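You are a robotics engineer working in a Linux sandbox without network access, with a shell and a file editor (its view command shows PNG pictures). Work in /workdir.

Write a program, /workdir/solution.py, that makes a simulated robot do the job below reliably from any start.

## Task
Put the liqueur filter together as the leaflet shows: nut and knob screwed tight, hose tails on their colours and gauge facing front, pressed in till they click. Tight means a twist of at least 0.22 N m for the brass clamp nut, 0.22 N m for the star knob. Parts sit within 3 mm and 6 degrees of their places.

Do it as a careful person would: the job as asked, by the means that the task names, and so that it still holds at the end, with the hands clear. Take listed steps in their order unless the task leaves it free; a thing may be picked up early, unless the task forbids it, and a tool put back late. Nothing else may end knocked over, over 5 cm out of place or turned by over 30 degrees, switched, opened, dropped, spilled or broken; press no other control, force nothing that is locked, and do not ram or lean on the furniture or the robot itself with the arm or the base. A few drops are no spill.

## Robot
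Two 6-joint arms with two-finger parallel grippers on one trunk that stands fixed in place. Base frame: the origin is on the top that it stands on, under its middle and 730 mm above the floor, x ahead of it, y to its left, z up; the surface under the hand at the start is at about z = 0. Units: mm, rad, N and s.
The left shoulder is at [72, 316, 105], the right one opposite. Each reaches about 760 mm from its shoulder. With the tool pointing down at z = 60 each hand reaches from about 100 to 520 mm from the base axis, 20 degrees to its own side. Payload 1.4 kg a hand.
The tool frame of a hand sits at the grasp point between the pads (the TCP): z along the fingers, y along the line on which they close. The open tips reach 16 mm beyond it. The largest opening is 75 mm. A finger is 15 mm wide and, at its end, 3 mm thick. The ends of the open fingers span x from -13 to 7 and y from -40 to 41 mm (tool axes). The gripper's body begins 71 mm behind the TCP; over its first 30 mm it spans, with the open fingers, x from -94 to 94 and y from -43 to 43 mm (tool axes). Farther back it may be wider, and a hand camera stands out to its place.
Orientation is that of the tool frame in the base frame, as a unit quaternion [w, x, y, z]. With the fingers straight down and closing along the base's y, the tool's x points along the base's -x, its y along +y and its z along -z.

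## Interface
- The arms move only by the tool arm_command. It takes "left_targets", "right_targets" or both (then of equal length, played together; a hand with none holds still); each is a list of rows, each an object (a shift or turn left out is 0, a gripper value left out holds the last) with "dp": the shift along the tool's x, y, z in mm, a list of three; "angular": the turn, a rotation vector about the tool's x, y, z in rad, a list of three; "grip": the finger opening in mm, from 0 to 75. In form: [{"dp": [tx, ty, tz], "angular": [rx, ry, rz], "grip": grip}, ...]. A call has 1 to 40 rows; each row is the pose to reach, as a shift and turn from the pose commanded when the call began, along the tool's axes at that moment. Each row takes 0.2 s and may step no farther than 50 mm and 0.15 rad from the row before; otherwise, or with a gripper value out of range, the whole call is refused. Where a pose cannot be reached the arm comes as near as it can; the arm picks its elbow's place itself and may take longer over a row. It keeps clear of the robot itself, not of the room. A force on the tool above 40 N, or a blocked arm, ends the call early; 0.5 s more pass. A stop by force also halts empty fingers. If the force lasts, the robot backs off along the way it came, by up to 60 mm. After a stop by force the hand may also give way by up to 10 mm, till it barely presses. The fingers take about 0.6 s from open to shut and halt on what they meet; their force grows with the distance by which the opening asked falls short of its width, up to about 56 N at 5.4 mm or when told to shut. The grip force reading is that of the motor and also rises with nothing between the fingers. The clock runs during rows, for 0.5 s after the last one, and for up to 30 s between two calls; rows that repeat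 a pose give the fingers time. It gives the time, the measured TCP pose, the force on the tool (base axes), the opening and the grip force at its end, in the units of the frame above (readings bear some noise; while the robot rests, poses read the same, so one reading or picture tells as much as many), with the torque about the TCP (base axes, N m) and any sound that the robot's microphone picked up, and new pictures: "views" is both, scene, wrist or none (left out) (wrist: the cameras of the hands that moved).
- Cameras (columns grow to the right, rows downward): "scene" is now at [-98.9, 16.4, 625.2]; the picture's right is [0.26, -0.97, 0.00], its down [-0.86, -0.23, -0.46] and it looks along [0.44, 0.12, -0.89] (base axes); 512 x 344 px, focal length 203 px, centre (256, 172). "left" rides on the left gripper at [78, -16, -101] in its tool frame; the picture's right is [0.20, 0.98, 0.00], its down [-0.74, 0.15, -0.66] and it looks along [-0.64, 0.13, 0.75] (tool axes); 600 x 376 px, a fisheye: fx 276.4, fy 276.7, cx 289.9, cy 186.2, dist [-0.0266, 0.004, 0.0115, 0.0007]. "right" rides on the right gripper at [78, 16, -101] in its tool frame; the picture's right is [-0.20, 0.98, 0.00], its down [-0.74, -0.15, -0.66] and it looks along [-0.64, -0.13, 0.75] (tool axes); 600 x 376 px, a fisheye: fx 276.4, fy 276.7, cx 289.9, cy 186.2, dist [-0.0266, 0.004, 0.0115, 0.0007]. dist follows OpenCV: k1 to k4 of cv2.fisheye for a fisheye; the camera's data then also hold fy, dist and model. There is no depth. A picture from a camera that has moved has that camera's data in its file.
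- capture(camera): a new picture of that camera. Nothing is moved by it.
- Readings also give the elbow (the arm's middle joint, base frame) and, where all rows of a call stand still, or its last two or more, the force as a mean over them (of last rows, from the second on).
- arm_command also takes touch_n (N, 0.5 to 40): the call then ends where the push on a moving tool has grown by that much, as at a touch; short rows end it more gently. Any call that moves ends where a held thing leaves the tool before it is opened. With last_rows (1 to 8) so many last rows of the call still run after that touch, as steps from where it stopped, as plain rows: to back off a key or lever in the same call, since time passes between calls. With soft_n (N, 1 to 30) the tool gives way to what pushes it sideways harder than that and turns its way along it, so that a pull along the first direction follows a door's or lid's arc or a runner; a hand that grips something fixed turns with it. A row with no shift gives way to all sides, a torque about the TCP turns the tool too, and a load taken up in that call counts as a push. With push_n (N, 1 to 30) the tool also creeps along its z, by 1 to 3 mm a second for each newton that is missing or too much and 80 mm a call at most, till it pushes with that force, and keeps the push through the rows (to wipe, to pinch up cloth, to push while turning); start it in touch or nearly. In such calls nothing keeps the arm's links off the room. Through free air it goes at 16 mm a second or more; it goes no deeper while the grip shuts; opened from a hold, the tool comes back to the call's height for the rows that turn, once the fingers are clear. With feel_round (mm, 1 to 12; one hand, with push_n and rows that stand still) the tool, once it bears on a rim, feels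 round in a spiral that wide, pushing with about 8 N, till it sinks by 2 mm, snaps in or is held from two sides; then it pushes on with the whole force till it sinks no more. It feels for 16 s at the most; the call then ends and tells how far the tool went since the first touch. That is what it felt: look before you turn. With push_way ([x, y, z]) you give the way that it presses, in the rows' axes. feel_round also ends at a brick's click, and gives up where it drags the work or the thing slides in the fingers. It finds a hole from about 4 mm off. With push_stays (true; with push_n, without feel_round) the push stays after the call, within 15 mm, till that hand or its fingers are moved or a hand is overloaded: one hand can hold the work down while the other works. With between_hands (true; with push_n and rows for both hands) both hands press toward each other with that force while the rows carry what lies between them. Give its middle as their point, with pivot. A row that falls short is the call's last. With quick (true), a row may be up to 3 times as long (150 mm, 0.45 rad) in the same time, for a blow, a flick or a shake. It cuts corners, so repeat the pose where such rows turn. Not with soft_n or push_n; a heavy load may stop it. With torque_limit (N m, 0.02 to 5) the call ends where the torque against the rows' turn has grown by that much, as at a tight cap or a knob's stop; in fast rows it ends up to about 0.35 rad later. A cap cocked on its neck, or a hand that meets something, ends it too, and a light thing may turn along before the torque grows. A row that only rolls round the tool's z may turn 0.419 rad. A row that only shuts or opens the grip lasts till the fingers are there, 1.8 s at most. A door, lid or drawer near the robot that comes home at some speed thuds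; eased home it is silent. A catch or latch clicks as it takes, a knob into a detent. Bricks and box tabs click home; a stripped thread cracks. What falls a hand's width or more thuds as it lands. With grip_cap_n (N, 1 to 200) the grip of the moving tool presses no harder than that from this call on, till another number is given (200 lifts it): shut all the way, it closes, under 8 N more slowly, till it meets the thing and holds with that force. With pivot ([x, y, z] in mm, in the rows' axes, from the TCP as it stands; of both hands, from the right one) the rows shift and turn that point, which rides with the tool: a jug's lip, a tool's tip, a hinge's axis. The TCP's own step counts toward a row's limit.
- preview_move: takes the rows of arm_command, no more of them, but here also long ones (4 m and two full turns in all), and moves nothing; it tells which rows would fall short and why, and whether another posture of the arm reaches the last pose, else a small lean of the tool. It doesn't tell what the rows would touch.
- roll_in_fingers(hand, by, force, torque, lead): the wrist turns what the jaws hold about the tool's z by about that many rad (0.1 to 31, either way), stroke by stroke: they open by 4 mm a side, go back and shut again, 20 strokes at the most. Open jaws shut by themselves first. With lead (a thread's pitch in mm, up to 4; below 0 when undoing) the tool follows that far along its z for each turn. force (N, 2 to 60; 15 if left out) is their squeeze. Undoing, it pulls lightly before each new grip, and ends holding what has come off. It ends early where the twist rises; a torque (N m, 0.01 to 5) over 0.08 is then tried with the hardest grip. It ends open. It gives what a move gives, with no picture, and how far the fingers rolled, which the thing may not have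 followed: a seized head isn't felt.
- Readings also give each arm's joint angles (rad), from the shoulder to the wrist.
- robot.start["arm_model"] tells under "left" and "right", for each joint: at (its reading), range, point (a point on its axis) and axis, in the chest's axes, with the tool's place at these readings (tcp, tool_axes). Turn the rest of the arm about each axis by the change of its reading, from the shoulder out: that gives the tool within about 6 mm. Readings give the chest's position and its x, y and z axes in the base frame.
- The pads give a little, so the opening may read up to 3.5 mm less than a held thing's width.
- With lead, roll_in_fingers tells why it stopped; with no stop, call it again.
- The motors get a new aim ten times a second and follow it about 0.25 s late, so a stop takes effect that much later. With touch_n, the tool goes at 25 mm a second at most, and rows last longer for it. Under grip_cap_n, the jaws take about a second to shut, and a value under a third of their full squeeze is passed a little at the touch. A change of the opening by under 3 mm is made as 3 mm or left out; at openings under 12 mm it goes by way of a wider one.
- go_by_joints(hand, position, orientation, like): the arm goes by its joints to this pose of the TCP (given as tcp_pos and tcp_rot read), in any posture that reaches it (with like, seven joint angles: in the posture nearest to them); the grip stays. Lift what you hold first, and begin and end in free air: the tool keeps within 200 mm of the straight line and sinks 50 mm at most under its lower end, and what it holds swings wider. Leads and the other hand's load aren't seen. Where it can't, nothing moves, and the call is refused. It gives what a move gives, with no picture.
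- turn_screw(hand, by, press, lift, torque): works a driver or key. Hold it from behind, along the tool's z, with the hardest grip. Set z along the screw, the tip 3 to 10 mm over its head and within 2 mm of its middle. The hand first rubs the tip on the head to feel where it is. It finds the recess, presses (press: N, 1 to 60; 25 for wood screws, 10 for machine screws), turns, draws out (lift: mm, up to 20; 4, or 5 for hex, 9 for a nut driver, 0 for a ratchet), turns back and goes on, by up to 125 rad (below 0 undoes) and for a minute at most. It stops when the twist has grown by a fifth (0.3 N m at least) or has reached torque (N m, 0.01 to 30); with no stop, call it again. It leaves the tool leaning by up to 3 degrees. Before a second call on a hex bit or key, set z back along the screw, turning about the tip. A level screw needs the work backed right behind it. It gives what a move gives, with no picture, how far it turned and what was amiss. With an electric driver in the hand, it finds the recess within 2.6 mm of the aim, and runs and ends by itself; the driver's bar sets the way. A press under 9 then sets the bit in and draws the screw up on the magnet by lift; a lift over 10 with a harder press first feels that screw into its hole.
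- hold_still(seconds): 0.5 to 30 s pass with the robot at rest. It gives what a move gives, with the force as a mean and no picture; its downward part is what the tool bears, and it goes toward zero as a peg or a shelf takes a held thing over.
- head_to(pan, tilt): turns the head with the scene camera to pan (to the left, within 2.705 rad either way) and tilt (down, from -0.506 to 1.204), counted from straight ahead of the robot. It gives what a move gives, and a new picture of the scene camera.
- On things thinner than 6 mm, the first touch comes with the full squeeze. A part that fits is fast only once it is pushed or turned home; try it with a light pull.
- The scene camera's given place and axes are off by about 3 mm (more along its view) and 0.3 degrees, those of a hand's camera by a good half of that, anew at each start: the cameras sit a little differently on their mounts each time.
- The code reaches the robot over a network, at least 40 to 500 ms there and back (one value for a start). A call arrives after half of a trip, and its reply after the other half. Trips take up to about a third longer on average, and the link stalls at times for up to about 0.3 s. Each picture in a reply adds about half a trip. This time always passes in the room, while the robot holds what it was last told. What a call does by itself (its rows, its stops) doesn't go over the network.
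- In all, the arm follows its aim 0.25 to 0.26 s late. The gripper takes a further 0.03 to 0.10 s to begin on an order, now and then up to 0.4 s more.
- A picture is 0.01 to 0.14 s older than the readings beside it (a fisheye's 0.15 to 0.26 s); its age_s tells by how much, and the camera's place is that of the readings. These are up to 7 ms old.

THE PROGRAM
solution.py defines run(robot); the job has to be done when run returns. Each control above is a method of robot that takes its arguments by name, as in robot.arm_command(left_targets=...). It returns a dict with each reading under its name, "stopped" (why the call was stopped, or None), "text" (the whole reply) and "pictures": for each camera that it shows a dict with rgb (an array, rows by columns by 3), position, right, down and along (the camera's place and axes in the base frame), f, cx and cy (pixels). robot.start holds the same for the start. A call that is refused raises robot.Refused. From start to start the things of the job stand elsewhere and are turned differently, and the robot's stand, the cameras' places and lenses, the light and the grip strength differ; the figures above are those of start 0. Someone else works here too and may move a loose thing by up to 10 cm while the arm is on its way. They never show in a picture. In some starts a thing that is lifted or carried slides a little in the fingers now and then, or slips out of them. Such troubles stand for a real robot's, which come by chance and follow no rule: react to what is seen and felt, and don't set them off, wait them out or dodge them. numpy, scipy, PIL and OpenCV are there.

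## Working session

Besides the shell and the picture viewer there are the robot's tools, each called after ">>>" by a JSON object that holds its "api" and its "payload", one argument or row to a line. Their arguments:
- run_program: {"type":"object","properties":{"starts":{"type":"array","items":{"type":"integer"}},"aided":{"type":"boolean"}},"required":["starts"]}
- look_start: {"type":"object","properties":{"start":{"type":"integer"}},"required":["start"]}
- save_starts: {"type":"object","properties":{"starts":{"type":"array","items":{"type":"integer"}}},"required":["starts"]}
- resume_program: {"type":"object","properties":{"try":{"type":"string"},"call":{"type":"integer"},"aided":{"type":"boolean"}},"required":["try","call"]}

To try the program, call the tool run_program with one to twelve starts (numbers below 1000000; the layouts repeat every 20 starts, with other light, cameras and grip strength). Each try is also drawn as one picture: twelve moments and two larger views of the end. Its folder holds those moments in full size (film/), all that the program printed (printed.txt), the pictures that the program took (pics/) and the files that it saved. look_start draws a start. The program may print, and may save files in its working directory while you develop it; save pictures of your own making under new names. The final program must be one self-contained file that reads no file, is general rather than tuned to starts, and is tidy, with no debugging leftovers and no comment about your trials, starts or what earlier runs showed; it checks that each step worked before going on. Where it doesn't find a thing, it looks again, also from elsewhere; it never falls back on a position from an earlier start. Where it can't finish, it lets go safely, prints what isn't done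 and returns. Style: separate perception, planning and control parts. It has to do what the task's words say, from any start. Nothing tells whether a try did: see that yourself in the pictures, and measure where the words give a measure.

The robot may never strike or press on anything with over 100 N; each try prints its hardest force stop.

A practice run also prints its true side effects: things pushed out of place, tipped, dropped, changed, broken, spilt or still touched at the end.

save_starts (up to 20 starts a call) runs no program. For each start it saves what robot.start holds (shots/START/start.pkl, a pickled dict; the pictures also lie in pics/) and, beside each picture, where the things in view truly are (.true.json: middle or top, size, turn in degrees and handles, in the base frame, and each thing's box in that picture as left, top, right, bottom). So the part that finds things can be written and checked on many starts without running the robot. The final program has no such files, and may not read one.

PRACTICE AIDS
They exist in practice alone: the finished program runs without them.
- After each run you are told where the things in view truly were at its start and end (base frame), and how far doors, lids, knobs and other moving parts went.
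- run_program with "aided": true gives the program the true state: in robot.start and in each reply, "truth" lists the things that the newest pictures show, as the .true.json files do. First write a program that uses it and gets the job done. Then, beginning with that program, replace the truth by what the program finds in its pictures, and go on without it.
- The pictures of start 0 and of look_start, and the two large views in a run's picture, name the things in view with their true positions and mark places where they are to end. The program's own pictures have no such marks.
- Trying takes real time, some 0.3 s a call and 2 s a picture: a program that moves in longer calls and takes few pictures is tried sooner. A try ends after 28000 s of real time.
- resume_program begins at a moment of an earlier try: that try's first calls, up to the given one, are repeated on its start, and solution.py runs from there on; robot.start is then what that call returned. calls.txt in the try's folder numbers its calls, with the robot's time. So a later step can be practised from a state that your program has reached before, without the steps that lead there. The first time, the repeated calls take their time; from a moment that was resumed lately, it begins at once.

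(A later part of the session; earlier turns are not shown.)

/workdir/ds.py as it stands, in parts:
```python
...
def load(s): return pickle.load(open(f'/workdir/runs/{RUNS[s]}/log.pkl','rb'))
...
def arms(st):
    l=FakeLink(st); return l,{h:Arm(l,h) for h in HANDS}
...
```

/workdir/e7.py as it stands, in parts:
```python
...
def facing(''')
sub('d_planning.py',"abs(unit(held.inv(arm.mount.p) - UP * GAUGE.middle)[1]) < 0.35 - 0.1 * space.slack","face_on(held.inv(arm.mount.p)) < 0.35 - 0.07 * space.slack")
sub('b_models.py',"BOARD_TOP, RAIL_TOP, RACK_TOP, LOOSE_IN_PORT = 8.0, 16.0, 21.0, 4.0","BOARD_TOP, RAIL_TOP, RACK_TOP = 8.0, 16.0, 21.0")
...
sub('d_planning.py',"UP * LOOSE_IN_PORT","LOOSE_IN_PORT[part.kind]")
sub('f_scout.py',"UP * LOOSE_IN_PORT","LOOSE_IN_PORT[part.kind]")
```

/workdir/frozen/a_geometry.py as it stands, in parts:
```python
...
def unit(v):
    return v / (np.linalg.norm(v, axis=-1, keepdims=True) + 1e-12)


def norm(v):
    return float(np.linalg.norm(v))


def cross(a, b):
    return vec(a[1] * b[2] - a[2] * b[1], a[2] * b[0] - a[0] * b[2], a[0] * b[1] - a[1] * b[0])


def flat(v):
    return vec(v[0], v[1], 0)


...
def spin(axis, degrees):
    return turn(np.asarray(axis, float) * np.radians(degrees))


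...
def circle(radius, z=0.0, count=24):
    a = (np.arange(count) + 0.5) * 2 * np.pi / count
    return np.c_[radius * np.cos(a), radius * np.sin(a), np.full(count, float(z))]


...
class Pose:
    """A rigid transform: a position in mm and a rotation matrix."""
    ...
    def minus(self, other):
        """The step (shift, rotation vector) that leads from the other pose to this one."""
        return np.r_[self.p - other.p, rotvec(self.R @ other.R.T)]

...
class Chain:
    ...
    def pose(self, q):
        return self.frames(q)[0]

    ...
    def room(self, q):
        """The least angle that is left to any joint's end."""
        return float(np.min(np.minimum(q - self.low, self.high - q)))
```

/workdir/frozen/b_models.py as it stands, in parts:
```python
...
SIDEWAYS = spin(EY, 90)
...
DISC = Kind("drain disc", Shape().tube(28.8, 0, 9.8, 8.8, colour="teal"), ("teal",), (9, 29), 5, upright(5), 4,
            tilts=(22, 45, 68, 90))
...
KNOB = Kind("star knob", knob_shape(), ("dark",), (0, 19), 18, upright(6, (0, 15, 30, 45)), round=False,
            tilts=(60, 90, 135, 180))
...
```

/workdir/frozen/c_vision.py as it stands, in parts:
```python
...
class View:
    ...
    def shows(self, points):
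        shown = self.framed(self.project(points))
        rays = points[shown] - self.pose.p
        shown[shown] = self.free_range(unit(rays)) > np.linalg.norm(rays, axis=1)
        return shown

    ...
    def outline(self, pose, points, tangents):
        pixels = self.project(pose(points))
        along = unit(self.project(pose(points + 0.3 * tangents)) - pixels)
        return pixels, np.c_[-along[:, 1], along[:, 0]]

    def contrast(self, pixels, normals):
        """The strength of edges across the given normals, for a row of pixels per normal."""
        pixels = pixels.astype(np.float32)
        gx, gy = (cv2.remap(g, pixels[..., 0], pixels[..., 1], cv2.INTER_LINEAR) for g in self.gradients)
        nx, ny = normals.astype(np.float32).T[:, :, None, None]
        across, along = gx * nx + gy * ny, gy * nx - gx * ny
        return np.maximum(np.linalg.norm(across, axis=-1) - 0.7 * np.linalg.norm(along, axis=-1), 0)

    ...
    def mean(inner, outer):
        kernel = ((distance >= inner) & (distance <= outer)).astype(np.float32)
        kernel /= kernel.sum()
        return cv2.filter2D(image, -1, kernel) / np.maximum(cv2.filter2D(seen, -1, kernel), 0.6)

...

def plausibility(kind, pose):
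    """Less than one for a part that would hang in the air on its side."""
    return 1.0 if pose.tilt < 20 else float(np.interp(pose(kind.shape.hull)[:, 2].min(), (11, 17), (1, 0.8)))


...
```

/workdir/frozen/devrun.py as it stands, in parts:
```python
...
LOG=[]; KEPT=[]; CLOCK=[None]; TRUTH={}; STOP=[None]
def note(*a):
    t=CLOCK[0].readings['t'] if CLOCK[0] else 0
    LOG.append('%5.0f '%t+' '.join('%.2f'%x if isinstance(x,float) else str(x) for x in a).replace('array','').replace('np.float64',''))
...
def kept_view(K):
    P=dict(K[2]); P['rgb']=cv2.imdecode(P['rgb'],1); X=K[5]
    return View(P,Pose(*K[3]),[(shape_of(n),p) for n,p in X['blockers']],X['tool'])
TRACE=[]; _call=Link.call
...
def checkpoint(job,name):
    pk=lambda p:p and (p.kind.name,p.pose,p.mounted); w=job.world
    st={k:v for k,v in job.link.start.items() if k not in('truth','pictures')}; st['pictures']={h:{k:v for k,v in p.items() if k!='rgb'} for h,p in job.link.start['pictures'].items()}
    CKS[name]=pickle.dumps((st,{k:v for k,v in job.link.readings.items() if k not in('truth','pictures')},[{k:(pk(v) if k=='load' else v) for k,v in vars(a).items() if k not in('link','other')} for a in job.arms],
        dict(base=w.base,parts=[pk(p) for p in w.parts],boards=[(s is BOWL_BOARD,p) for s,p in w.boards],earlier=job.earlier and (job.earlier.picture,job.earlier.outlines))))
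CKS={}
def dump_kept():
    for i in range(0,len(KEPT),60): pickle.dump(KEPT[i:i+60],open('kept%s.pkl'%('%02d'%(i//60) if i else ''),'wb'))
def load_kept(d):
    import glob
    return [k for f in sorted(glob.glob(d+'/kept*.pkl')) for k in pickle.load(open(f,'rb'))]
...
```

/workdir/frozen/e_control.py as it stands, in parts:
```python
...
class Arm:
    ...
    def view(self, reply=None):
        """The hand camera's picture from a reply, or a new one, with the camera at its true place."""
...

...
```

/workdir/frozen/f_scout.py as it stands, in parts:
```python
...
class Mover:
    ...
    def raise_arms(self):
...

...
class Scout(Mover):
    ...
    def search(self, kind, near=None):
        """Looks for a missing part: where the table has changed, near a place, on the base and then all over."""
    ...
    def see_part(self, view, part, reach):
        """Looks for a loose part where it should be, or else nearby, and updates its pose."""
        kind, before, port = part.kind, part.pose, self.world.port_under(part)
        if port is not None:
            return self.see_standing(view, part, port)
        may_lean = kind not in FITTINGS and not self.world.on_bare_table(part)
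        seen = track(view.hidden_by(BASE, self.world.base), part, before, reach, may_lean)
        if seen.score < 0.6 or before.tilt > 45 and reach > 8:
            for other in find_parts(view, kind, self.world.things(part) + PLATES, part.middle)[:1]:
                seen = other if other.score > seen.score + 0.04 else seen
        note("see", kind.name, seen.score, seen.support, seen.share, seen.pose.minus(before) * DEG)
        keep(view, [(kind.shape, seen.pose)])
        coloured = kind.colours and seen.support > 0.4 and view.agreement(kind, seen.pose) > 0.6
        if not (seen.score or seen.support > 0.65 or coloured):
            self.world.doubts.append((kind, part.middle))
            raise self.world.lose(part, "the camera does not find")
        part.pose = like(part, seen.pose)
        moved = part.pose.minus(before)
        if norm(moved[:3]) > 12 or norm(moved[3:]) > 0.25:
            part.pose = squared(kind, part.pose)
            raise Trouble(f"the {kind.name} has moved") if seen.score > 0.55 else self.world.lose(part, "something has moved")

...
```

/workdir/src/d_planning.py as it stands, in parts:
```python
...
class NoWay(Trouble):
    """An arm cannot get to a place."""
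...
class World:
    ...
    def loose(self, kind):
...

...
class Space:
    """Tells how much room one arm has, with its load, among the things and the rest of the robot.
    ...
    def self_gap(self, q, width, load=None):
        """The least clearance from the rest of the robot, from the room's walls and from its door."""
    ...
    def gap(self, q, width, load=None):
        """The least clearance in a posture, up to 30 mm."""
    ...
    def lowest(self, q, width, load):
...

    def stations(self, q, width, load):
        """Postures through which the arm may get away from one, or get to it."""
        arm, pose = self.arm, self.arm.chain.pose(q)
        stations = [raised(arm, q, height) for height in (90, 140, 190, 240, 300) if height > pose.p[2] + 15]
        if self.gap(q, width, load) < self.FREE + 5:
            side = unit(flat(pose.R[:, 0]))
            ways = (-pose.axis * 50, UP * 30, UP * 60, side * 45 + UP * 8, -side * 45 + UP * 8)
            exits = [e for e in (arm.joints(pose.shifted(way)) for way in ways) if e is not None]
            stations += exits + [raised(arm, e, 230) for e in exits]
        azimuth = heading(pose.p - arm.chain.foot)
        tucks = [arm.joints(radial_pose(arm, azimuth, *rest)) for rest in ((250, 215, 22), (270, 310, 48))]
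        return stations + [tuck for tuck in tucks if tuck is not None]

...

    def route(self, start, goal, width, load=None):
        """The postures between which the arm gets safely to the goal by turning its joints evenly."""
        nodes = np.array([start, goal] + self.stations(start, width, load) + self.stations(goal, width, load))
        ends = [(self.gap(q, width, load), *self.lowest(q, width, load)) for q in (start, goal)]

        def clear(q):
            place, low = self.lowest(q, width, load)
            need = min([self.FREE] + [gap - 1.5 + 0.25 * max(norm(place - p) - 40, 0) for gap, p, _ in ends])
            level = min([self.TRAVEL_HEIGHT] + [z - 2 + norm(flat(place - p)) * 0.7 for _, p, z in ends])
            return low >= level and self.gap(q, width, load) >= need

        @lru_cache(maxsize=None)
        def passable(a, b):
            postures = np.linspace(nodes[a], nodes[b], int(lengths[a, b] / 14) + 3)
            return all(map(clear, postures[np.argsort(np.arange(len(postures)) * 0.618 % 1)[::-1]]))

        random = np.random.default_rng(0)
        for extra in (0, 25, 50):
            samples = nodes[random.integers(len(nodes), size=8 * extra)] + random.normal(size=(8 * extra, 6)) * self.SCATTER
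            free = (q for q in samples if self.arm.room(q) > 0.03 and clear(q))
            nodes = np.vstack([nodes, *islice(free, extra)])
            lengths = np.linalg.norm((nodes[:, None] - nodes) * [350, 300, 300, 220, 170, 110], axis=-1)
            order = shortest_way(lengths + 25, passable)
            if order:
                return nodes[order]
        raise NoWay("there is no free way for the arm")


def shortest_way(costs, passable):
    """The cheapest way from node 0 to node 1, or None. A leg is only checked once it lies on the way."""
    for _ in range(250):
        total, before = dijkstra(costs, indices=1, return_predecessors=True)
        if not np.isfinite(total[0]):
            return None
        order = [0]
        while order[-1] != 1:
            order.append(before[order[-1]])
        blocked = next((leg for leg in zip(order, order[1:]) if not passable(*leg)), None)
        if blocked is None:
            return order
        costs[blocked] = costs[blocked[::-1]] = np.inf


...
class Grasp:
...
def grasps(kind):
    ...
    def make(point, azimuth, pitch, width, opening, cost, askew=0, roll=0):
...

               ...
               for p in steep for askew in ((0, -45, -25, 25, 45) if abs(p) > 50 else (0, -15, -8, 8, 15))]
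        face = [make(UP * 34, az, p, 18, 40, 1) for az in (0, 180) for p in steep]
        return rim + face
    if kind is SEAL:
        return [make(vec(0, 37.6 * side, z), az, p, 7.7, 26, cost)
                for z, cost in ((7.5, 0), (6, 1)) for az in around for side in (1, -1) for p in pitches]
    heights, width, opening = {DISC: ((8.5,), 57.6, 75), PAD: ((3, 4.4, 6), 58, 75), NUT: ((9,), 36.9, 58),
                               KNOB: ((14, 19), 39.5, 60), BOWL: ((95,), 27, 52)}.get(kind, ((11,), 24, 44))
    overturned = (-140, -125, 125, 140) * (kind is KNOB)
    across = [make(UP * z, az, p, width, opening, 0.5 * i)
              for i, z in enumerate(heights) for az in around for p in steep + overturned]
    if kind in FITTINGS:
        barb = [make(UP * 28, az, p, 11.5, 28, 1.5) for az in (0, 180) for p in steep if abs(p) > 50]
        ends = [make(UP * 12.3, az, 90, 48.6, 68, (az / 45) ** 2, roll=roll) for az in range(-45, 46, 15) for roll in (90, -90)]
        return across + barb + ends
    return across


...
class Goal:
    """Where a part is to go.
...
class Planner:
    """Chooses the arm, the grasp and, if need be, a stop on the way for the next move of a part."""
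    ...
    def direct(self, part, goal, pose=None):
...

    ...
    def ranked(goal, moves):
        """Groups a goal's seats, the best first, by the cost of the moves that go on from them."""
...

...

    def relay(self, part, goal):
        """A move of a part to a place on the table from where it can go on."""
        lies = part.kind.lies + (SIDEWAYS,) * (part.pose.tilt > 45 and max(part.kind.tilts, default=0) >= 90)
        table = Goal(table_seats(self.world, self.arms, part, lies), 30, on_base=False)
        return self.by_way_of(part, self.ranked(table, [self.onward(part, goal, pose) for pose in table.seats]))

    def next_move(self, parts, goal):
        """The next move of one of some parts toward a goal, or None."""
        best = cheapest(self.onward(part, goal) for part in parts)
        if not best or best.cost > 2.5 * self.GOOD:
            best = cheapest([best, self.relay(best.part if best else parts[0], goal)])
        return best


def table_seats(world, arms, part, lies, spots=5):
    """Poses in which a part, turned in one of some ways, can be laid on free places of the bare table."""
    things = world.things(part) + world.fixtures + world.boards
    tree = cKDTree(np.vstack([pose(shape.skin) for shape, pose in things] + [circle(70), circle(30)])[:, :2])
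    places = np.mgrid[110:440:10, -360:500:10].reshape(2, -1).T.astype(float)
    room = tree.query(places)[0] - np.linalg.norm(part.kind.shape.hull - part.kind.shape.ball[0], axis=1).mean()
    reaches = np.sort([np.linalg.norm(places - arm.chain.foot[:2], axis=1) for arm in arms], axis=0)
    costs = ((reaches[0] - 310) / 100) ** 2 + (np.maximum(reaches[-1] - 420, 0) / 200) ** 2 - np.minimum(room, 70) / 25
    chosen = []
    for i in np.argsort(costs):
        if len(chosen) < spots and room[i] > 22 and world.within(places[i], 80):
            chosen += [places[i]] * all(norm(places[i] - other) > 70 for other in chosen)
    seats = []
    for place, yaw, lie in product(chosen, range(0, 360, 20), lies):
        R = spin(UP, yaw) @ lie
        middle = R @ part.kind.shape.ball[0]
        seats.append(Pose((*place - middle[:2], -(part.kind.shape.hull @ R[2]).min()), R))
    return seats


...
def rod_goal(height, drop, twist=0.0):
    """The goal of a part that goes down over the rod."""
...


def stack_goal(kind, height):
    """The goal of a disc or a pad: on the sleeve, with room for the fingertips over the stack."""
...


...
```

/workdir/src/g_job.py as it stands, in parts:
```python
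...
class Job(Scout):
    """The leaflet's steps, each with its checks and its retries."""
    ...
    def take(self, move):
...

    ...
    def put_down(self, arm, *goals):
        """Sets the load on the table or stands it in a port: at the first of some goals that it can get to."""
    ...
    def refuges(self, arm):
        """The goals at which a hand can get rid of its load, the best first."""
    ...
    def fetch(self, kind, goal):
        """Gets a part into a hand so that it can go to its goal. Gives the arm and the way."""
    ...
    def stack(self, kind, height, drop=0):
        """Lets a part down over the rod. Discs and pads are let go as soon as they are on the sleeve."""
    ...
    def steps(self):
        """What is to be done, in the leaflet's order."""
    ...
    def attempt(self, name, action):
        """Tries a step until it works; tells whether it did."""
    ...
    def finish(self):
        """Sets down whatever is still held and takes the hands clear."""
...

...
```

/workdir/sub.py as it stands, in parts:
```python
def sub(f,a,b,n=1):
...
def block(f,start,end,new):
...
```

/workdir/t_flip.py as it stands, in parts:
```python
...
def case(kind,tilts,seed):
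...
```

View /workdir/v/a.png

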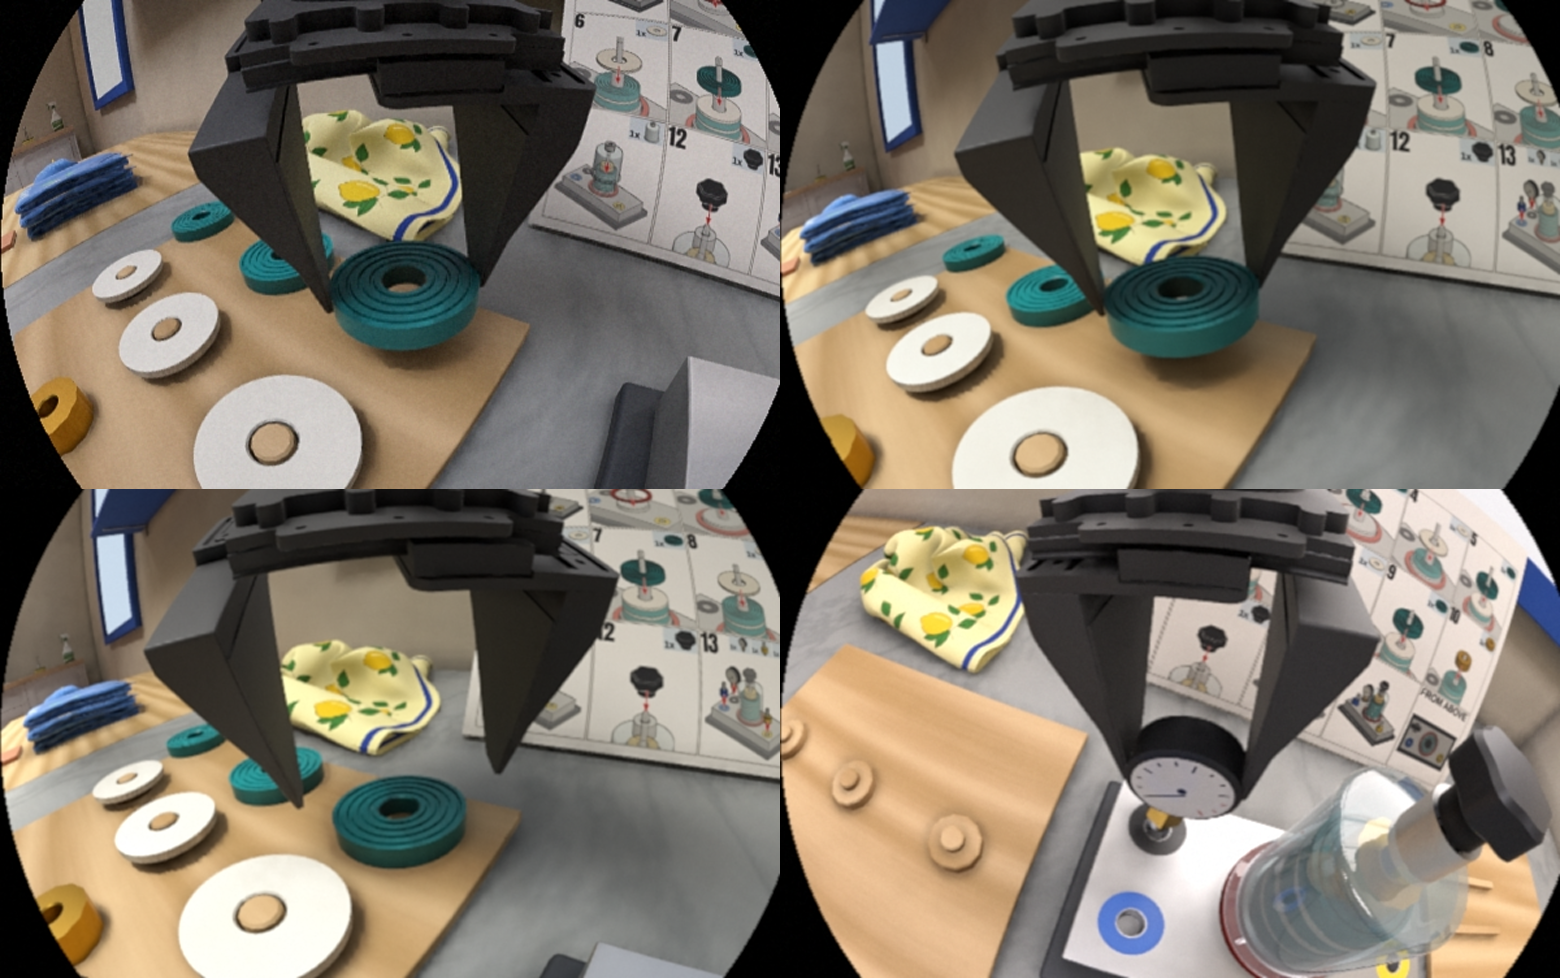

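```bash
cd /workdir && python3 - <<'EOF'
from sub import *
sub('d_planning.py','''    overturned = (-140, -125, 125, 140) * (kind is KNOB)
    across = [make(UP * z, az, p, width, opening, 0.5 * i)
              for i, z in enumerate(heights) for az in around for p in steep + overturned]
''','''    across = [make(UP * z, az, p, width, opening, 0.5 * i) for i, z in enumerate(heights) for az in around for p in steep]
    if kind in (DISC, KNOB):
        return across + [make(UP * (1.3 if kind is DISC else 16), az, 180 + p, width, opening, 0) for az in around for p in pitches]
''')
block('d_planning.py','    def relay(self','    def next_move(self','''    def relay(self, part, goal):
        """A move of a part to a place on the table from where it can go on.

        A part that has fallen over may need several such stops, which are worked out from the last one back.
        """
        onward, tilt = partial(self.onward, part, goal), part.pose.tilt
        for lies in [part.kind.lies, [SIDEWAYS], [SIDEWAYS @ SIDEWAYS]][:1 + (tilt > 45) + (tilt > 135)]:
            table = Goal(table_seats(self.world, self.arms, part, lies), 30, on_base=False)
            onward = partial(self.by_way_of, part, self.ranked(table, map(onward, table.seats)))
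            move = onward()
            if move:
                return move

''')
EOF
cat sub.py; sed -n '/def relay/,/^def table_seats/p' src/d_planning.py | tail -14; (export OMP_NUM_THREADS=1; timeout 560 python3 t_flip.py KNOB "[180]" "range(9)" v > /tmp/k.txt 2>&1 & timeout 560 python3 t_flip.py DISC "[180]" "range(9)" v > /tmp/d.txt 2>&1; wait); cut -c1-200 /tmp/k.txt /tmp/d.txt
```

```text
def sub(f,a,b,n=1):
    s=open('/workdir/src/'+f).read(); assert s.count(a)>=1,(f,a); open('/workdir/src/'+f,'w').write(s.replace(a,b,n))
def block(f,start,end,new):
    s=open('/workdir/src/'+f).read(); i=s.index(start); j=s.index(end,i+len(start)); open('/workdir/src/'+f,'w').write(s[:i]+new+s[j:])
            onward = partial(self.by_way_of, part, self.ranked(table, map(onward, table.seats)))
            move = onward()
            if move:
                return move

    def next_move(self, parts, goal):
        """The next move of one of some parts toward a goal, or None."""
        best = cheapest(self.onward(part, goal) for part in parts)
        if not best or best.cost > 2.5 * self.GOOD:
            best = cheapest([best, self.relay(best.part if best else parts[0], goal)])
        return best


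def table_seats(world, arms, part, lies, spots=5):
0 [205. 224.] az-125 t180 no hand can take the star kn [] 106s
1 [310.  18.] az-139 t180 ok [right 11.10 (140, table, left 1.31 (48, direct] 42s
2 [ 344. -150.] az37 t180 there is no free way for the [right 18.27 (180, table, right 13.65 (140, table, left 7.05 (-40, table] 124s
3 [315. 227.] az-38 t180 ok [left 8.51 (140, table, right 3.53 (-40, table, right 0.18 (20, direct] 61s
4 [187.   4.] az-140 t180 ok [left 14.82 (170, table, left 10.46 (140, table, right 3.37 (-40, table, right 0.35 (10, direct] 114s
5 [130. 347.] az143 t180 no hand can take the star kn [] 113s
0 [421. 298.] az-138 t180 ok [left 24.61 (190, table, left 20.52 (140, table, right 1.91 (-40, direct] 154s
1 [329. 110.] az112 t180 ok [right 11.22 (140, table, left 1.30 (48, direct] 18s
2 [ 355. -150.] az37 t180 ok [left 13.12 (140, table, right 1.31 (48, direct] 22s
3 [280. 105.] az-94 t180 ok [right 12.15 (140, table, left 1.30 (48, direct] 18s
4 [387.   4.] az154 t180 ok [left 15.89 (190, table, left 11.33 (140, table, right 1.34 (-40, direct] 54s
5 [337. 235.] az-115 t180 there is no free way for the [left 21.19 (180, table, left 17.07 (140, table] 63s
6 [444. 259.] az21 t180 ok [left 12.66 (140, table, right 1.35 (-40, direct] 22s
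7 [280.  32.] az-11 t180 ok [right 17.07 (190, table, right 12.85 (140, table, left 1.56 (-40, direct] 49s
8 [339. 335.] az-67 t180 ok [left 24.60 (180, table, left 20.52 (140, table, right 1.91 (-40, direct] 153s
drain disc [180] 8 of 9
```

```bash
cd /workdir && cat > t79.py <<'EOF'
from t_flip import *
import traceback
r0=Space.route
def route(s,a,b,w,load=None):
    try: return r0(s,a,b,w,load)
    except NoWay:
        for q in (a,b): print(q.round(2),s.arm.chain.pose(q).p,'gap %.1f self %.1f low %.1f'%(s.gap(q,w,load),s.self_gap(q,w,load),s.lowest(q,w,load)[1]))
        print([f.name for f in traceback.extract_stack()][-5:])
        for n,(x,y) in dict(out=(a,s.arm.parking),back=(s.arm.parking,b)).items():
            try: r0(s,x,y,w,load); print(n,'ok')
            except NoWay: print(n,'blocked')
        pickle.dump((s.arm.hand,a,b,w,load and (load.kind.name,load.pose),s.points,s.spheres),open('/tmp/noway%s.pkl'%sys.argv[1],'wb'))
        raise
Space.route=route
print(case(globals()[sys.argv[1]],[180],int(sys.argv[2])))
EOF
(export OMP_NUM_THREADS=1; python3 t79.py KNOB 2 > /tmp/k.txt 2>&1 & python3 t79.py DISC 5 > /tmp/d.txt 2>&1; wait); cut -c1-200 /tmp/k.txt /tmp/d.txt
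```

```text
[ 1.  -0.2  2.5  0.2  0.9 -0.3] [125.    8.6  51.5] gap 10.4 self 10.4 low 25.3
[ 2.  -0.   2.4  1.1  2.2 -1.1] [112.8 100.7  64.1] gap 7.2 self 7.2 low 42.0
['fetch', 'put_down', 'hover', 'travel', 'route']
out ok
back blocked
(False, "2 [ 344. -150.] az37 t180 there is no free way for the ['right 18.27 (180, table', 'right 13.65 (140, table', 'left 7.05 (-40, table'] 131s")
[ 1.9 -0.1  2.6  0.6  2.3 -1.6] [118.8  82.5  38.1] gap 14.8 self 14.8 low 24.0
[ 1.2 -0.5  2.6  0.2  1.9  0.3] [193.1  65.1  79.1] gap 18.6 self 18.6 low 42.0
['fetch', 'put_down', 'hover', 'travel', 'route']
out blocked
back ok
(False, "5 [337. 235.] az-115 t180 there is no free way for the ['left 21.19 (180, table', 'left 17.07 (140, table'] 72s")
```

```bash
cd /workdir && python3 - <<'EOF'
from sub import *
block('d_planning.py','    def route(self','def shortest_way','''    def route(self, start, goal, width, load=None):
        """The postures between which the arm gets safely to the goal by turning its joints evenly.

        If no way is found, more postures are tried and less room is asked for.
        """
        nodes = np.array([start, goal] + self.stations(start, width, load) + self.stations(goal, width, load))
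        ends = [(self.gap(q, width, load), *self.lowest(q, width, load)) for q in (start, goal)]

        def clear(care, q):
            place, low = self.lowest(q, width, load)
            need = min([self.FREE * care] + [gap - 1.5 / care + care * max(norm(place - p) - 40, 0) / 4 for gap, p, _ in ends])
            level = min([self.TRAVEL_HEIGHT] + [z - 2 + care * norm(flat(place - p)) * 0.7 for _, p, z in ends])
            return low >= level and self.gap(q, width, load) >= need

        @lru_cache(maxsize=None)
        def passable(care, a, b):
            postures = np.linspace(nodes[a], nodes[b], int(lengths[a, b] / 14) + 3)
            return all(clear(care, q) for q in postures[np.argsort(np.arange(len(postures)) * 0.618 % 1)[::-1]])

        random = np.random.default_rng(0)
        for extra, care in ((0, 1), (25, 1), (25, 0.6), (40, 0.35)):
            samples = nodes[random.integers(len(nodes), size=8 * extra)] + random.normal(size=(8 * extra, 6)) * self.SCATTER * care
            free = (q for q in samples if self.arm.room(q) > 0.03 and clear(care, q))
            nodes = np.vstack([nodes, *islice(free, extra)])
            lengths = np.linalg.norm((nodes[:, None] - nodes) * [350, 300, 300, 220, 170, 110], axis=-1)
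            order = shortest_way(lengths + 25, partial(passable, care))
            if order:
                return nodes[order]
        raise NoWay("there is no free way for the arm")


''')
sub('d_planning.py','''            side = unit(flat(pose.R[:, 0]))
            ways = (-pose.axis * 50, UP * 30, UP * 60, side * 45 + UP * 8, -side * 45 + UP * 8)
''','''            ways = [-pose.axis * 50, UP * 30, UP * 60] + [spin(UP, pose.yaw + 90 * i) @ vec(45, 0, 10) for i in range(4)]
''')
sub('d_planning.py','[circle(70), circle(30)]','[circle(100), circle(60)]')
EOF
(export OMP_NUM_THREADS=1; (timeout 570 python3 t_flip.py KNOB "[180]" "(2,6,7,8)" v ) > /tmp/k.txt 2>&1 & (timeout 200 python3 t_flip.py DISC "[180]" "(5,)" v; timeout 450 python3 t_flip.py BOWL "[93]" "range(12)" v) > /tmp/d.txt 2>&1; wait); cut -c1-200 /tmp/k.txt /tmp/d.txt
```

```text
2 [ 344. -150.] az37 t180 ok [right 16.02 (180, table, right 11.40 (140, table, right 7.92 (90, table, right 1.34 (48, direct] 242s
6 [263. 291.] az-53 t180 ok [left 25.33 (170, table, left 21.32 (140, table, right 6.82 (-40, table, left 0.30 (28, direct] 260s
5 [337. 235.] az-115 t180 ok [left 17.76 (180, table, right 13.63 (140, table, left 1.60 (-48, direct] 151s
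drain disc [180] 1 of 1
0 [ 352. -195.] az152 t93 ok [left 8.65 (-40, table, left 2.94 (35, direct] 4s
1 [ 408. -260.] az-139 t93 ok [right 3.89 (-48, direct] 0s
2 [ 380. -384.] az-143 t93 ok [right 4.77 (-48, direct] 0s
3 [ 320. -215.] az-94 t93 ok [right 4.48 (-48, direct] 0s
4 [ 297. -437.] az-164 t93 ok [right 6.87 (-48, direct] 0s
5 [ 286. -142.] az0 t93 ok [right 11.23 (90, table, right 8.92 (55, table, left 3.13 (35, direct] 15s
6 [ 357. -218.] az38 t93 ok [right 10.03 (90, table, left 3.82 (-48, direct] 4s
7 [ 327. -370.] az72 t93 no hand can take the bowl [] 3s
8 [ 298. -187.] az-46 t93 ok [right 9.96 (90, table, right 8.25 (55, table, left 3.00 (35, direct] 13s
9 [ 381. -219.] az-6 t93 ok [right 12.51 (90, table, left 4.18 (-48, direct] 14s
10 [ 358. -415.] az-173 t93 ok [right 4.55 (-48, direct] 0s
11 [ 438. -227.] az78 t93 ok [left 7.25 (-40, direct] 0s
bowl [93] 11 of 12
```

```bash
cd /workdir && sed -n '/^def drops/,$p' devrun.py | sed -n 14,23p | cut -c1-300; grep -n "def swing" -A8 src/a_geometry.py; grep -n "def face_on" -A5 src/*.py; grep -n "def outline" -A8 src/c_vision.py;  grep -n "def gradients" -B1 -A8 src/c_vision.py; grep -n "def track_load" -A14 src/c_vision.py
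```

```text
            if q is None or Space(w,arm).gap(q,arm.width,arm.load)<10: q=raised(arm,arm.joints(top,-.02),top.p[2]+12)
            try: job.travel(arm,q,picture=False)
            except Trouble as e: note('travel',e)
            if arm.load:
                q2=arm.q+[0,0,0,rng.uniform(-.45,.1),rng.uniform(-.2,.2),0]; arm.follow([np.clip(q2,arm.chain.low+.1,arm.chain.high-.1)],25)
                q3=arm.q+[.07*np.sign(cross(arm.pose.p-arm.chain.foot,top.p-arm.pose.p)[2]),0,0,0,0,0]; arm.follow([q3],20,grip=opened(arm.held_width))
            job.link.call('hold_still',seconds=1.5); job.recover(Trouble('dropped'))
            for x in TRUTH['last']:
                if x['name']==RN[kind] and all(norm(p.middle-vec(*x['centre']))>12 for p in w.parts): note('   TRUE fell',n,x['centre'],'tilt',x.get('tilt'))
            others=w.loose(kind); held=[]
54:def swing(a, b):
55-    """The smallest rotation that takes direction a to direction b."""
56-    axis = cross(a, b)
57-    return turn(unit(axis) * np.arctan2(norm(axis), np.dot(a, b)))
58-
59-
60-def between(a, b):
61-    return float(np.degrees(np.arctan2(norm(cross(a, b)), np.dot(a, b))))
62-
src/c_vision.py:330:def face_on(eye):
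src/c_vision.py-331-    """How squarely an eye, given in the gauge's frame, sees its front or its back."""
src/c_vision.py-332-    return abs(unit(eye - UP * GAUGE.middle)[1])
src/c_vision.py-333-
src/c_vision.py-334-
src/c_vision.py-335-def facing(views, kind, pose):
195:    def outline(self, pose, points, tangents):
196-        pixels = self.project(pose(points))
197-        along = unit(self.project(pose(points + 0.3 * tangents)) - pixels)
198-        return pixels, np.c_[-along[:, 1], along[:, 0]]
199-
200-    def contrast(self, pixels, normals):
201-        """The strength of edges across the given normals, for a row of pixels per normal."""
202-        pixels = pixels.astype(np.float32)
203-        gx, gy = (cv2.remap(g, pixels[..., 0], pixels[..., 1], cv2.INTER_LINEAR) for g in self.gradients)
180-    @cached_property
181:    def gradients(self):
182-        smooth = cv2.GaussianBlur(self.rgb.astype(np.float32), (0, 0), 0.7)
183-        return cv2.Sobel(smooth, -1, 1, 0, scale=1 / 8), cv2.Sobel(smooth, -1, 0, 1, scale=1 / 8)
184-
185-    def visible_edges(self, shape, pose):
186-        """The shape's edge points that are in sight, their tangents, and what share of it they are."""
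187-        eye = pose.inv(self.pose.p)
188-        points, tangents = shape.edges(eye)
189-        if shape.solids:
384:def track_load(view, load):
385-    """Fits the part in the hand. It counts as unmoved unless a slide fits clearly better.
386-
387-    A fitting shows so few edges that it has to fit badly before a slide is considered.
388-    """
389-    expected = view.tool @ load.pose
390-    tilt, enough = (1.2, 0.42) if load.kind in FITTINGS else (0.5, 0.72)
391-    seen = refit(view, load.kind, expected, spread(2.5, 2.5, tilt, 0.8), 5)
392-    if seen.support < enough:
393-        pivoted = [expected.turned(spin(view.tool.R[:, 1], angle), view.tool(PAD_POINT)) for angle in range(-42, 43, 6)]
394-        slid = sorted((view.slide(load.kind.shape, pose, 20) for pose in pivoted), key=lambda trial: -trial[0])
395-        sigma = np.r_[3, 3, 3, np.radians([2 * tilt, 4, 2 * tilt])]
396-        fits = [refit(view, load.kind, pose, sigma, 2, view.tool.R) for _, pose in slid[:3]]
397-        better = [fit for fit in fits if fit.support > seen.support + 0.12 and fit.evidence > 1.1 * seen.evidence]
398-        seen = max([seen] + better, key=lambda fit: fit.evidence)
```

```bash
cd /workdir && python3 - <<'EOF'
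from sub import *
sub('c_vision.py','''def plausibility(kind, pose):''','''def is_reversed(view, pose):
    """Whether a close view shows a disc the other way up than a pose has it: only its top has circular grooves."""
    eye = unit(pose.inv(view.pose.p) - UP * DISC.middle)
    points = np.vstack([circle(radius, 9.8 * (eye[2] > 0), 60) for radius in np.arange(13, 24.1, 0.5)])
    points = points[view.shows(pose(points))]
    if abs(eye[2]) < 0.4 or len(points) < 700:
        return False
    pixels, normals = view.outline(pose, points, unit(np.cross(UP, points)))
    across, along = (view.contrast(pixels[:, None], ways).mean() for ways in (normals, normals[:, ::-1] * (1, -1)))
    note("grooves", eye[2], across / along)
    return across < 1.5 * along if eye[2] > 0 else across > 2.5 * along


def plausibility(kind, pose):''')
sub('f_scout.py','''        moved = part.pose.minus(before)
''','''        if kind is DISC and is_reversed(view, part.pose):
            part.pose = part.pose @ Pose(UP * 9.8, spin(EY, 180))
        moved = part.pose.minus(before)
''')
EOF
sed -n 200,208p src/c_vision.py; cat > t80.py <<'EOF'
import devrun,re,glob; from devrun import *
R=[]
for d in sorted(glob.glob('runs/04[678]*')+glob.glob('runs/05[01]*')):
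    K=load_kept(d); L=open(d+'/log.txt').read().split('\n')
    for l in L:
        if (' see drain' in l) and '#' in l:
            i=int(l.split('#')[1].split()[0])
            if i>=len(K): break
            nm,p=K[i][5]['items'][0]; LOG.clear(); is_reversed(kept_view(K[i]),p)
            R.append((float(LOG[0].split()[3]),float(LOG[0].split()[2]),d[5:],i,l.split()[4]) if LOG else (99,))
R.sort(); print(len(R),sum(r[0]==99 for r in R),R[len(R)//2]); [print(r) for r in R[:10]]
EOF
python3 t80.py
```

```text
    def contrast(self, pixels, normals):
        """The strength of edges across the given normals, for a row of pixels per normal."""
        pixels = pixels.astype(np.float32)
        gx, gy = (cv2.remap(g, pixels[..., 0], pixels[..., 1], cv2.INTER_LINEAR) for g in self.gradients)
        nx, ny = normals.astype(np.float32).T[:, :, None, None]
        across, along = gx * nx + gy * ny, gy * nx - gx * ny
        return np.maximum(np.linalg.norm(across, axis=-1) - 0.7 * np.linalg.norm(along, axis=-1), 0)

    def slide(self, shape, pose, reach, step=2, most=160):
258 8 (34.46264, 0.62, '048_start287', 88, '0.92')
(4.8252125, 0.42, '050_start322', 87, '0.88')
(4.938805, 0.41, '047_start273', 85, '0.84')
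(5.444202, 0.4, '046_start253', 139, '0.84')
(7.4909534, 0.49, '046_start253', 92, '0.96')
(9.20114, 0.42, '046_start253', 93, '0.94')
(11.011533, 0.59, '046_start253', 61, '0.89')
(11.018729, 0.5, '051_start348', 61, '0.93')
(11.512185, 0.43, '051_start348', 84, '0.88')
(12.069228, 0.78, '050_start321', 83, '0.92')
(13.721019, 0.72, '046_start240', 29, '0.93')
```

```bash
cd /workdir && python3 - <<'EOF'
from sub import *
sub('c_vision.py','across < 1.5 * along if eye[2] > 0 else across > 2.5 * along','across < 2.5 * along if eye[2] > 0 else across > 5 * along')
EOF
cat >> devrun.py <<'EOF'

def flips(robot,names):
    import f_scout
    job=Job(robot); CLOCK[0]=job.link; said=builtins.print; builtins.print=lambda *a,**k:None; res=[]; w=job.world
    try:
        job.raise_arms(); job.TRIES=4
        for i,(name,action) in enumerate(job.steps()[:2]): note('STEP',i,name); job.attempt(name,action)
        if 'DISC' in names:
            discs=sorted(w.loose(DISC),key=lambda p:abs(norm(p.middle-job.arms[0].chain.foot)-260)); others=discs[1:]; was=w.loose; w.loose=lambda k:[p for p in was(k) if p not in others]
            discs[0].pose=discs[0].pose@Pose(UP*9.8,spin(EY,180)); real=f_scout.is_reversed; f_scout.is_reversed=lambda v,p:real(v,p) and False
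            def wrong():
                arm,_=job.fetch(DISC,stack_goal(DISC,52)); job.put_down(arm,*job.refuges(arm))
            checkpoint(job,2); note('STEP',2,'wrong'); res.append(job.attempt('wrong',wrong)); f_scout.is_reversed=real
            checkpoint(job,3); note('STEP',3,'right'); res.append(job.attempt('right',lambda:job.stack(DISC,STACK_HEIGHTS[0]))); del w.loose
        if 'KNOB' in names:
            def turn():
                for _ in range(4):
                    for arm in job.arms:
                        if arm.load: job.put_down(arm,*job.refuges(arm))
                    job.search(KNOB,job.last_seen.pop(KNOB,None)); part=w.loose(KNOB)[0]
                    if part.pose.tilt>150: return
                    goal=Goal(table_seats(w,job.arms,part,[SIDEWAYS if part.pose.tilt<45 else spin(EY,170)]),30,on_base=False); P=Planner(w,job.arms,[])
                    move=P.direct(part,goal) or P.relay(part,goal); job.take(move); job.put_down(move.arm,move.goal,*job.refuges(move.arm))
            checkpoint(job,4); note('STEP',4,'wrong'); res.append(job.attempt('wrong',turn))
            def right():
                arm,_=job.fetch(KNOB,rod_goal(KNOB_SEAT,THREAD_TRAVEL,70)); job.put_down(arm,*job.refuges(arm))
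            checkpoint(job,5); note('STEP',5,'right'); res.append(job.attempt('right',right))
        job.finish(); note('END','t=%.1f'%job.link.readings['t'])
    except BaseException: note('CRASH',traceback.format_exc())
    builtins.print=said
    open('trace.txt','w').write('\n'.join(TRACE)+'\n'); open('log.txt','w').write('\n'.join(LOG)+'\n'); pickle.dump(CKS,open('cks.pkl','wb')); dump_kept(); print(res)
EOF
./stub.sh '"DISC KNOB"' flips
```

```text
import sys; sys.path.insert(0,"/workdir/frozen")
import devrun
def run(robot): devrun.flips(robot, "DISC KNOB")
```

>>> {"api": "run_program", "payload": {
  "starts": [361,368,370,374],
  "aided": true
}}

```text
start 361: the program ran to its end; ended at 473 s after 125 calls; force stops 0; side effects: none; picture: runs/057_start361/film.png
truly, at the start (base frame, mm): filter base middle [295.0, 116.0, 81.0], turned 175.0 degrees; drain disc middle [372.0, 546.0, 13.0], turned 85.0 degrees; filter pad middle [297.0, 552.0, 18.0], turned 85.0 degrees; drain disc middle [364.0, 456.0, 13.0], turned 85.0 degrees; filter pad middle [289.0, 463.0, 18.0], turned 85.0 degrees; drain disc middle [352.0, 290.0, 5.0], turned 2.0 degrees; filter pad middle [281.0, 373.0, 18.0], turned 85.0 degrees; drain disc middle [28.0, 486.0, 5.0], turned -7.0 degrees; bowl seal middle [328.0, -78.0, 19.0], turned 92.0 degrees; filter bowl middle [397.0, -180.0, 60.0], turned -4.0 degrees; brass clamp nut middle [214.0, 469.0, 15.0], turned 85.0 degrees; star knob middle [206.0, 380.0, 21.0], turned 85.0 degrees; blue hose tail middle [212.0, -75.0, 33.0], turned -88.0 degrees; yellow hose tail middle [215.0, -145.0, 33.0], turned -88.0 degrees; pressure gauge middle [217.0, -215.0, 44.0], turned -88.0 degrees; disc board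 middle [289.0, 463.0, 11.0], turned -95.0 degrees
truly, at the end (base frame, mm): filter base middle [249.0, 104.0, 81.0], turned 174.0 degrees; drain disc middle [372.0, 546.0, 13.0], turned 85.0 degrees; filter pad middle [297.0, 553.0, 18.0], turned 85.0 degrees; drain disc middle [364.0, 457.0, 13.0], turned 85.0 degrees; filter pad middle [289.0, 463.0, 18.0], turned 85.0 degrees; drain disc middle [249.0, 104.0, 57.0], turned -29.0 degrees; filter pad middle [281.0, 374.0, 18.0], turned 85.0 degrees; drain disc middle [28.0, 486.0, 5.0], turned -7.0 degrees; bowl seal middle [328.0, -78.0, 19.0], turned 92.0 degrees; filter bowl middle [397.0, -180.0, 60.0], turned -4.0 degrees; brass clamp nut middle [214.0, 470.0, 15.0], turned 85.0 degrees; star knob middle [350.0, 239.0, 13.0], turned 31.0 degrees; blue hose tail middle [212.0, -75.0, 33.0], turned -88.0 degrees; yellow hose tail middle [215.0, -145.0, 33.0], turned -88.0 degrees; pressure gauge middle [217.0, -215.0, 44.0], turned -88.0 degrees; disc board middle [289.0, 463.0, 11.0], turned -95.0 degrees
[True, True, False, True]

start 368: the program ran to its end; ended at 543 s after 147 calls; force stops 0; side effects: none; picture: runs/057_start368/film.png
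truly, at the start (base frame, mm): filter base middle [340.0, -209.0, 81.0], turned 3.0 degrees; drain disc middle [405.0, 234.0, 13.0], turned -83.0 degrees; filter pad middle [322.0, 201.0, 18.0], turned 89.0 degrees; drain disc middle [403.0, 113.0, 13.0], turned -66.0 degrees; filter pad middle [319.0, 111.0, 18.0], turned 89.0 degrees; drain disc middle [392.0, 19.0, 13.0], turned 89.0 degrees; filter pad middle [317.0, 21.0, 18.0], turned 89.0 degrees; drain disc middle [86.0, 149.0, 5.0], turned 27.0 degrees; bowl seal middle [368.0, -418.0, 19.0], turned 89.0 degrees; filter bowl middle [437.0, -527.0, 60.0], turned -176.0 degrees; brass clamp nut middle [244.0, 112.0, 15.0], turned 89.0 degrees; star knob middle [224.0, 8.0, 21.0], turned -33.0 degrees; blue hose tail middle [250.0, -345.0, 13.0], turned 19.0 degrees; yellow hose tail middle [252.0, -479.0, 33.0], turned -91.0 degrees; pressure gauge middle [251.0, -549.0, 44.0], turned -91.0 degrees; bowl board middle [337.0, -480.0, 10.0], turned -91.0 degrees
truly, at the end (base frame, mm): filter base middle [294.0, -145.0, 81.0], turned 0.0 degrees; drain disc middle [294.0, -144.0, 57.0], turned -37.0 degrees; filter pad middle [322.0, 201.0, 18.0], turned 88.0 degrees; drain disc middle [403.0, 113.0, 13.0], turned -66.0 degrees; filter pad middle [319.0, 111.0, 18.0], turned 89.0 degrees; drain disc middle [392.0, 19.0, 13.0], turned 89.0 degrees; filter pad middle [317.0, 21.0, 18.0], turned 89.0 degrees; drain disc middle [86.0, 149.0, 5.0], turned 27.0 degrees; bowl seal middle [368.0, -418.0, 19.0], turned 89.0 degrees; filter bowl middle [437.0, -527.0, 60.0], turned -176.0 degrees; brass clamp nut middle [244.0, 113.0, 15.0], turned 89.0 degrees; star knob middle [386.0, 320.0, 13.0], turned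 170.0 degrees; blue hose tail middle [250.0, -345.0, 13.0], turned 19.0 degrees; yellow hose tail middle [252.0, -479.0, 33.0], turned -91.0 degrees; pressure gauge middle [251.0, -549.0, 44.0], turned -91.0 degrees; bowl board middle [337.0, -480.0, 10.0], turned -91.0 degrees
[True, True, False, True]

start 370: the program ran to its end; ended at 503 s after 144 calls; force stops 0; side effects: none; picture: runs/057_start370/film.png
truly, at the start (base frame, mm): filter base middle [358.0, -4.0, 81.0], turned -10.0 degrees; drain disc middle [408.0, 381.0, 13.0], turned 86.0 degrees; filter pad middle [334.0, 387.0, 18.0], turned 86.0 degrees; drain disc middle [402.0, 291.0, 13.0], turned 86.0 degrees; filter pad middle [327.0, 297.0, 18.0], turned 86.0 degrees; drain disc middle [395.0, 202.0, 13.0], turned 86.0 degrees; filter pad middle [321.0, 207.0, 18.0], turned 86.0 degrees; drain disc middle [203.0, 421.0, 9.0], turned 55.0 degrees; bowl seal middle [372.0, -188.0, 19.0], turned 89.0 degrees; filter bowl middle [473.0, -295.0, 60.0], turned 94.0 degrees; brass clamp nut middle [252.0, 302.0, 15.0], turned 86.0 degrees; star knob middle [240.0, 188.0, 21.0], turned -158.0 degrees; blue hose tail middle [257.0, -179.0, 33.0], turned -91.0 degrees; yellow hose tail middle [256.0, -249.0, 33.0], turned -91.0 degrees; pressure gauge middle [255.0, -319.0, 44.0], turned -91.0 degrees; disc board middle [327.0, 297.0, 11.0], turned -94.0 degrees
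truly, at the end (base frame, mm): filter base middle [196.0, 43.0, 81.0], turned -10.0 degrees; drain disc middle [408.0, 381.0, 13.0], turned 86.0 degrees; filter pad middle [334.0, 387.0, 18.0], turned 86.0 degrees; drain disc middle [402.0, 291.0, 13.0], turned 86.0 degrees; filter pad middle [327.0, 297.0, 18.0], turned 86.0 degrees; drain disc middle [395.0, 202.0, 13.0], turned 86.0 degrees; filter pad middle [321.0, 207.0, 18.0], turned 86.0 degrees; drain disc middle [196.0, 43.0, 57.0], turned 24.0 degrees; bowl seal middle [372.0, -188.0, 19.0], turned 89.0 degrees; filter bowl middle [473.0, -295.0, 60.0], turned 94.0 degrees; brass clamp nut middle [252.0, 302.0, 15.0], turned 86.0 degrees; star knob middle [400.0, 31.0, 13.0], turned 90.0 degrees; blue hose tail middle [257.0, -179.0, 33.0], turned -91.0 degrees; yellow hose tail middle [256.0, -249.0, 33.0], turned -91.0 degrees; pressure gauge middle [255.0, -319.0, 44.0], turned -91.0 degrees; bowl board middle [341.0, -250.0, 10.0], turned -91.0 degrees
[True, True, False, True]

start 374: the program ran to its end; ended at 557 s after 130 calls; force stops 0; side effects: none; picture: runs/057_start374/film.png
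truly, at the start (base frame, mm): filter base middle [360.0, -14.0, 81.0], turned -87.0 degrees; drain disc middle [436.0, 375.0, 13.0], turned 3.0 degrees; filter pad middle [337.0, 372.0, 18.0], turned 92.0 degrees; drain disc middle [415.0, 285.0, 13.0], turned 92.0 degrees; filter pad middle [341.0, 282.0, 18.0], turned 92.0 degrees; drain disc middle [429.0, 202.0, 13.0], turned 86.0 degrees; filter pad middle [344.0, 192.0, 18.0], turned 92.0 degrees; drain disc middle [241.0, 418.0, 12.0], turned -150.0 degrees; bowl seal middle [378.0, -223.0, 19.0], turned 89.0 degrees; filter bowl middle [440.0, -402.0, 60.0], turned -37.0 degrees; brass clamp nut middle [266.0, 279.0, 15.0], turned 92.0 degrees; star knob middle [274.0, 203.0, 21.0], turned 86.0 degrees; blue hose tail middle [263.0, -214.0, 33.0], turned -91.0 degrees; yellow hose tail middle [262.0, -284.0, 33.0], turned -91.0 degrees; pressure gauge middle [261.0, -354.0, 44.0], turned -91.0 degrees; disc board middle [341.0, 282.0, 11.0], turned -88.0 degrees
truly, at the end (base frame, mm): 
[True, True, False, True]
```

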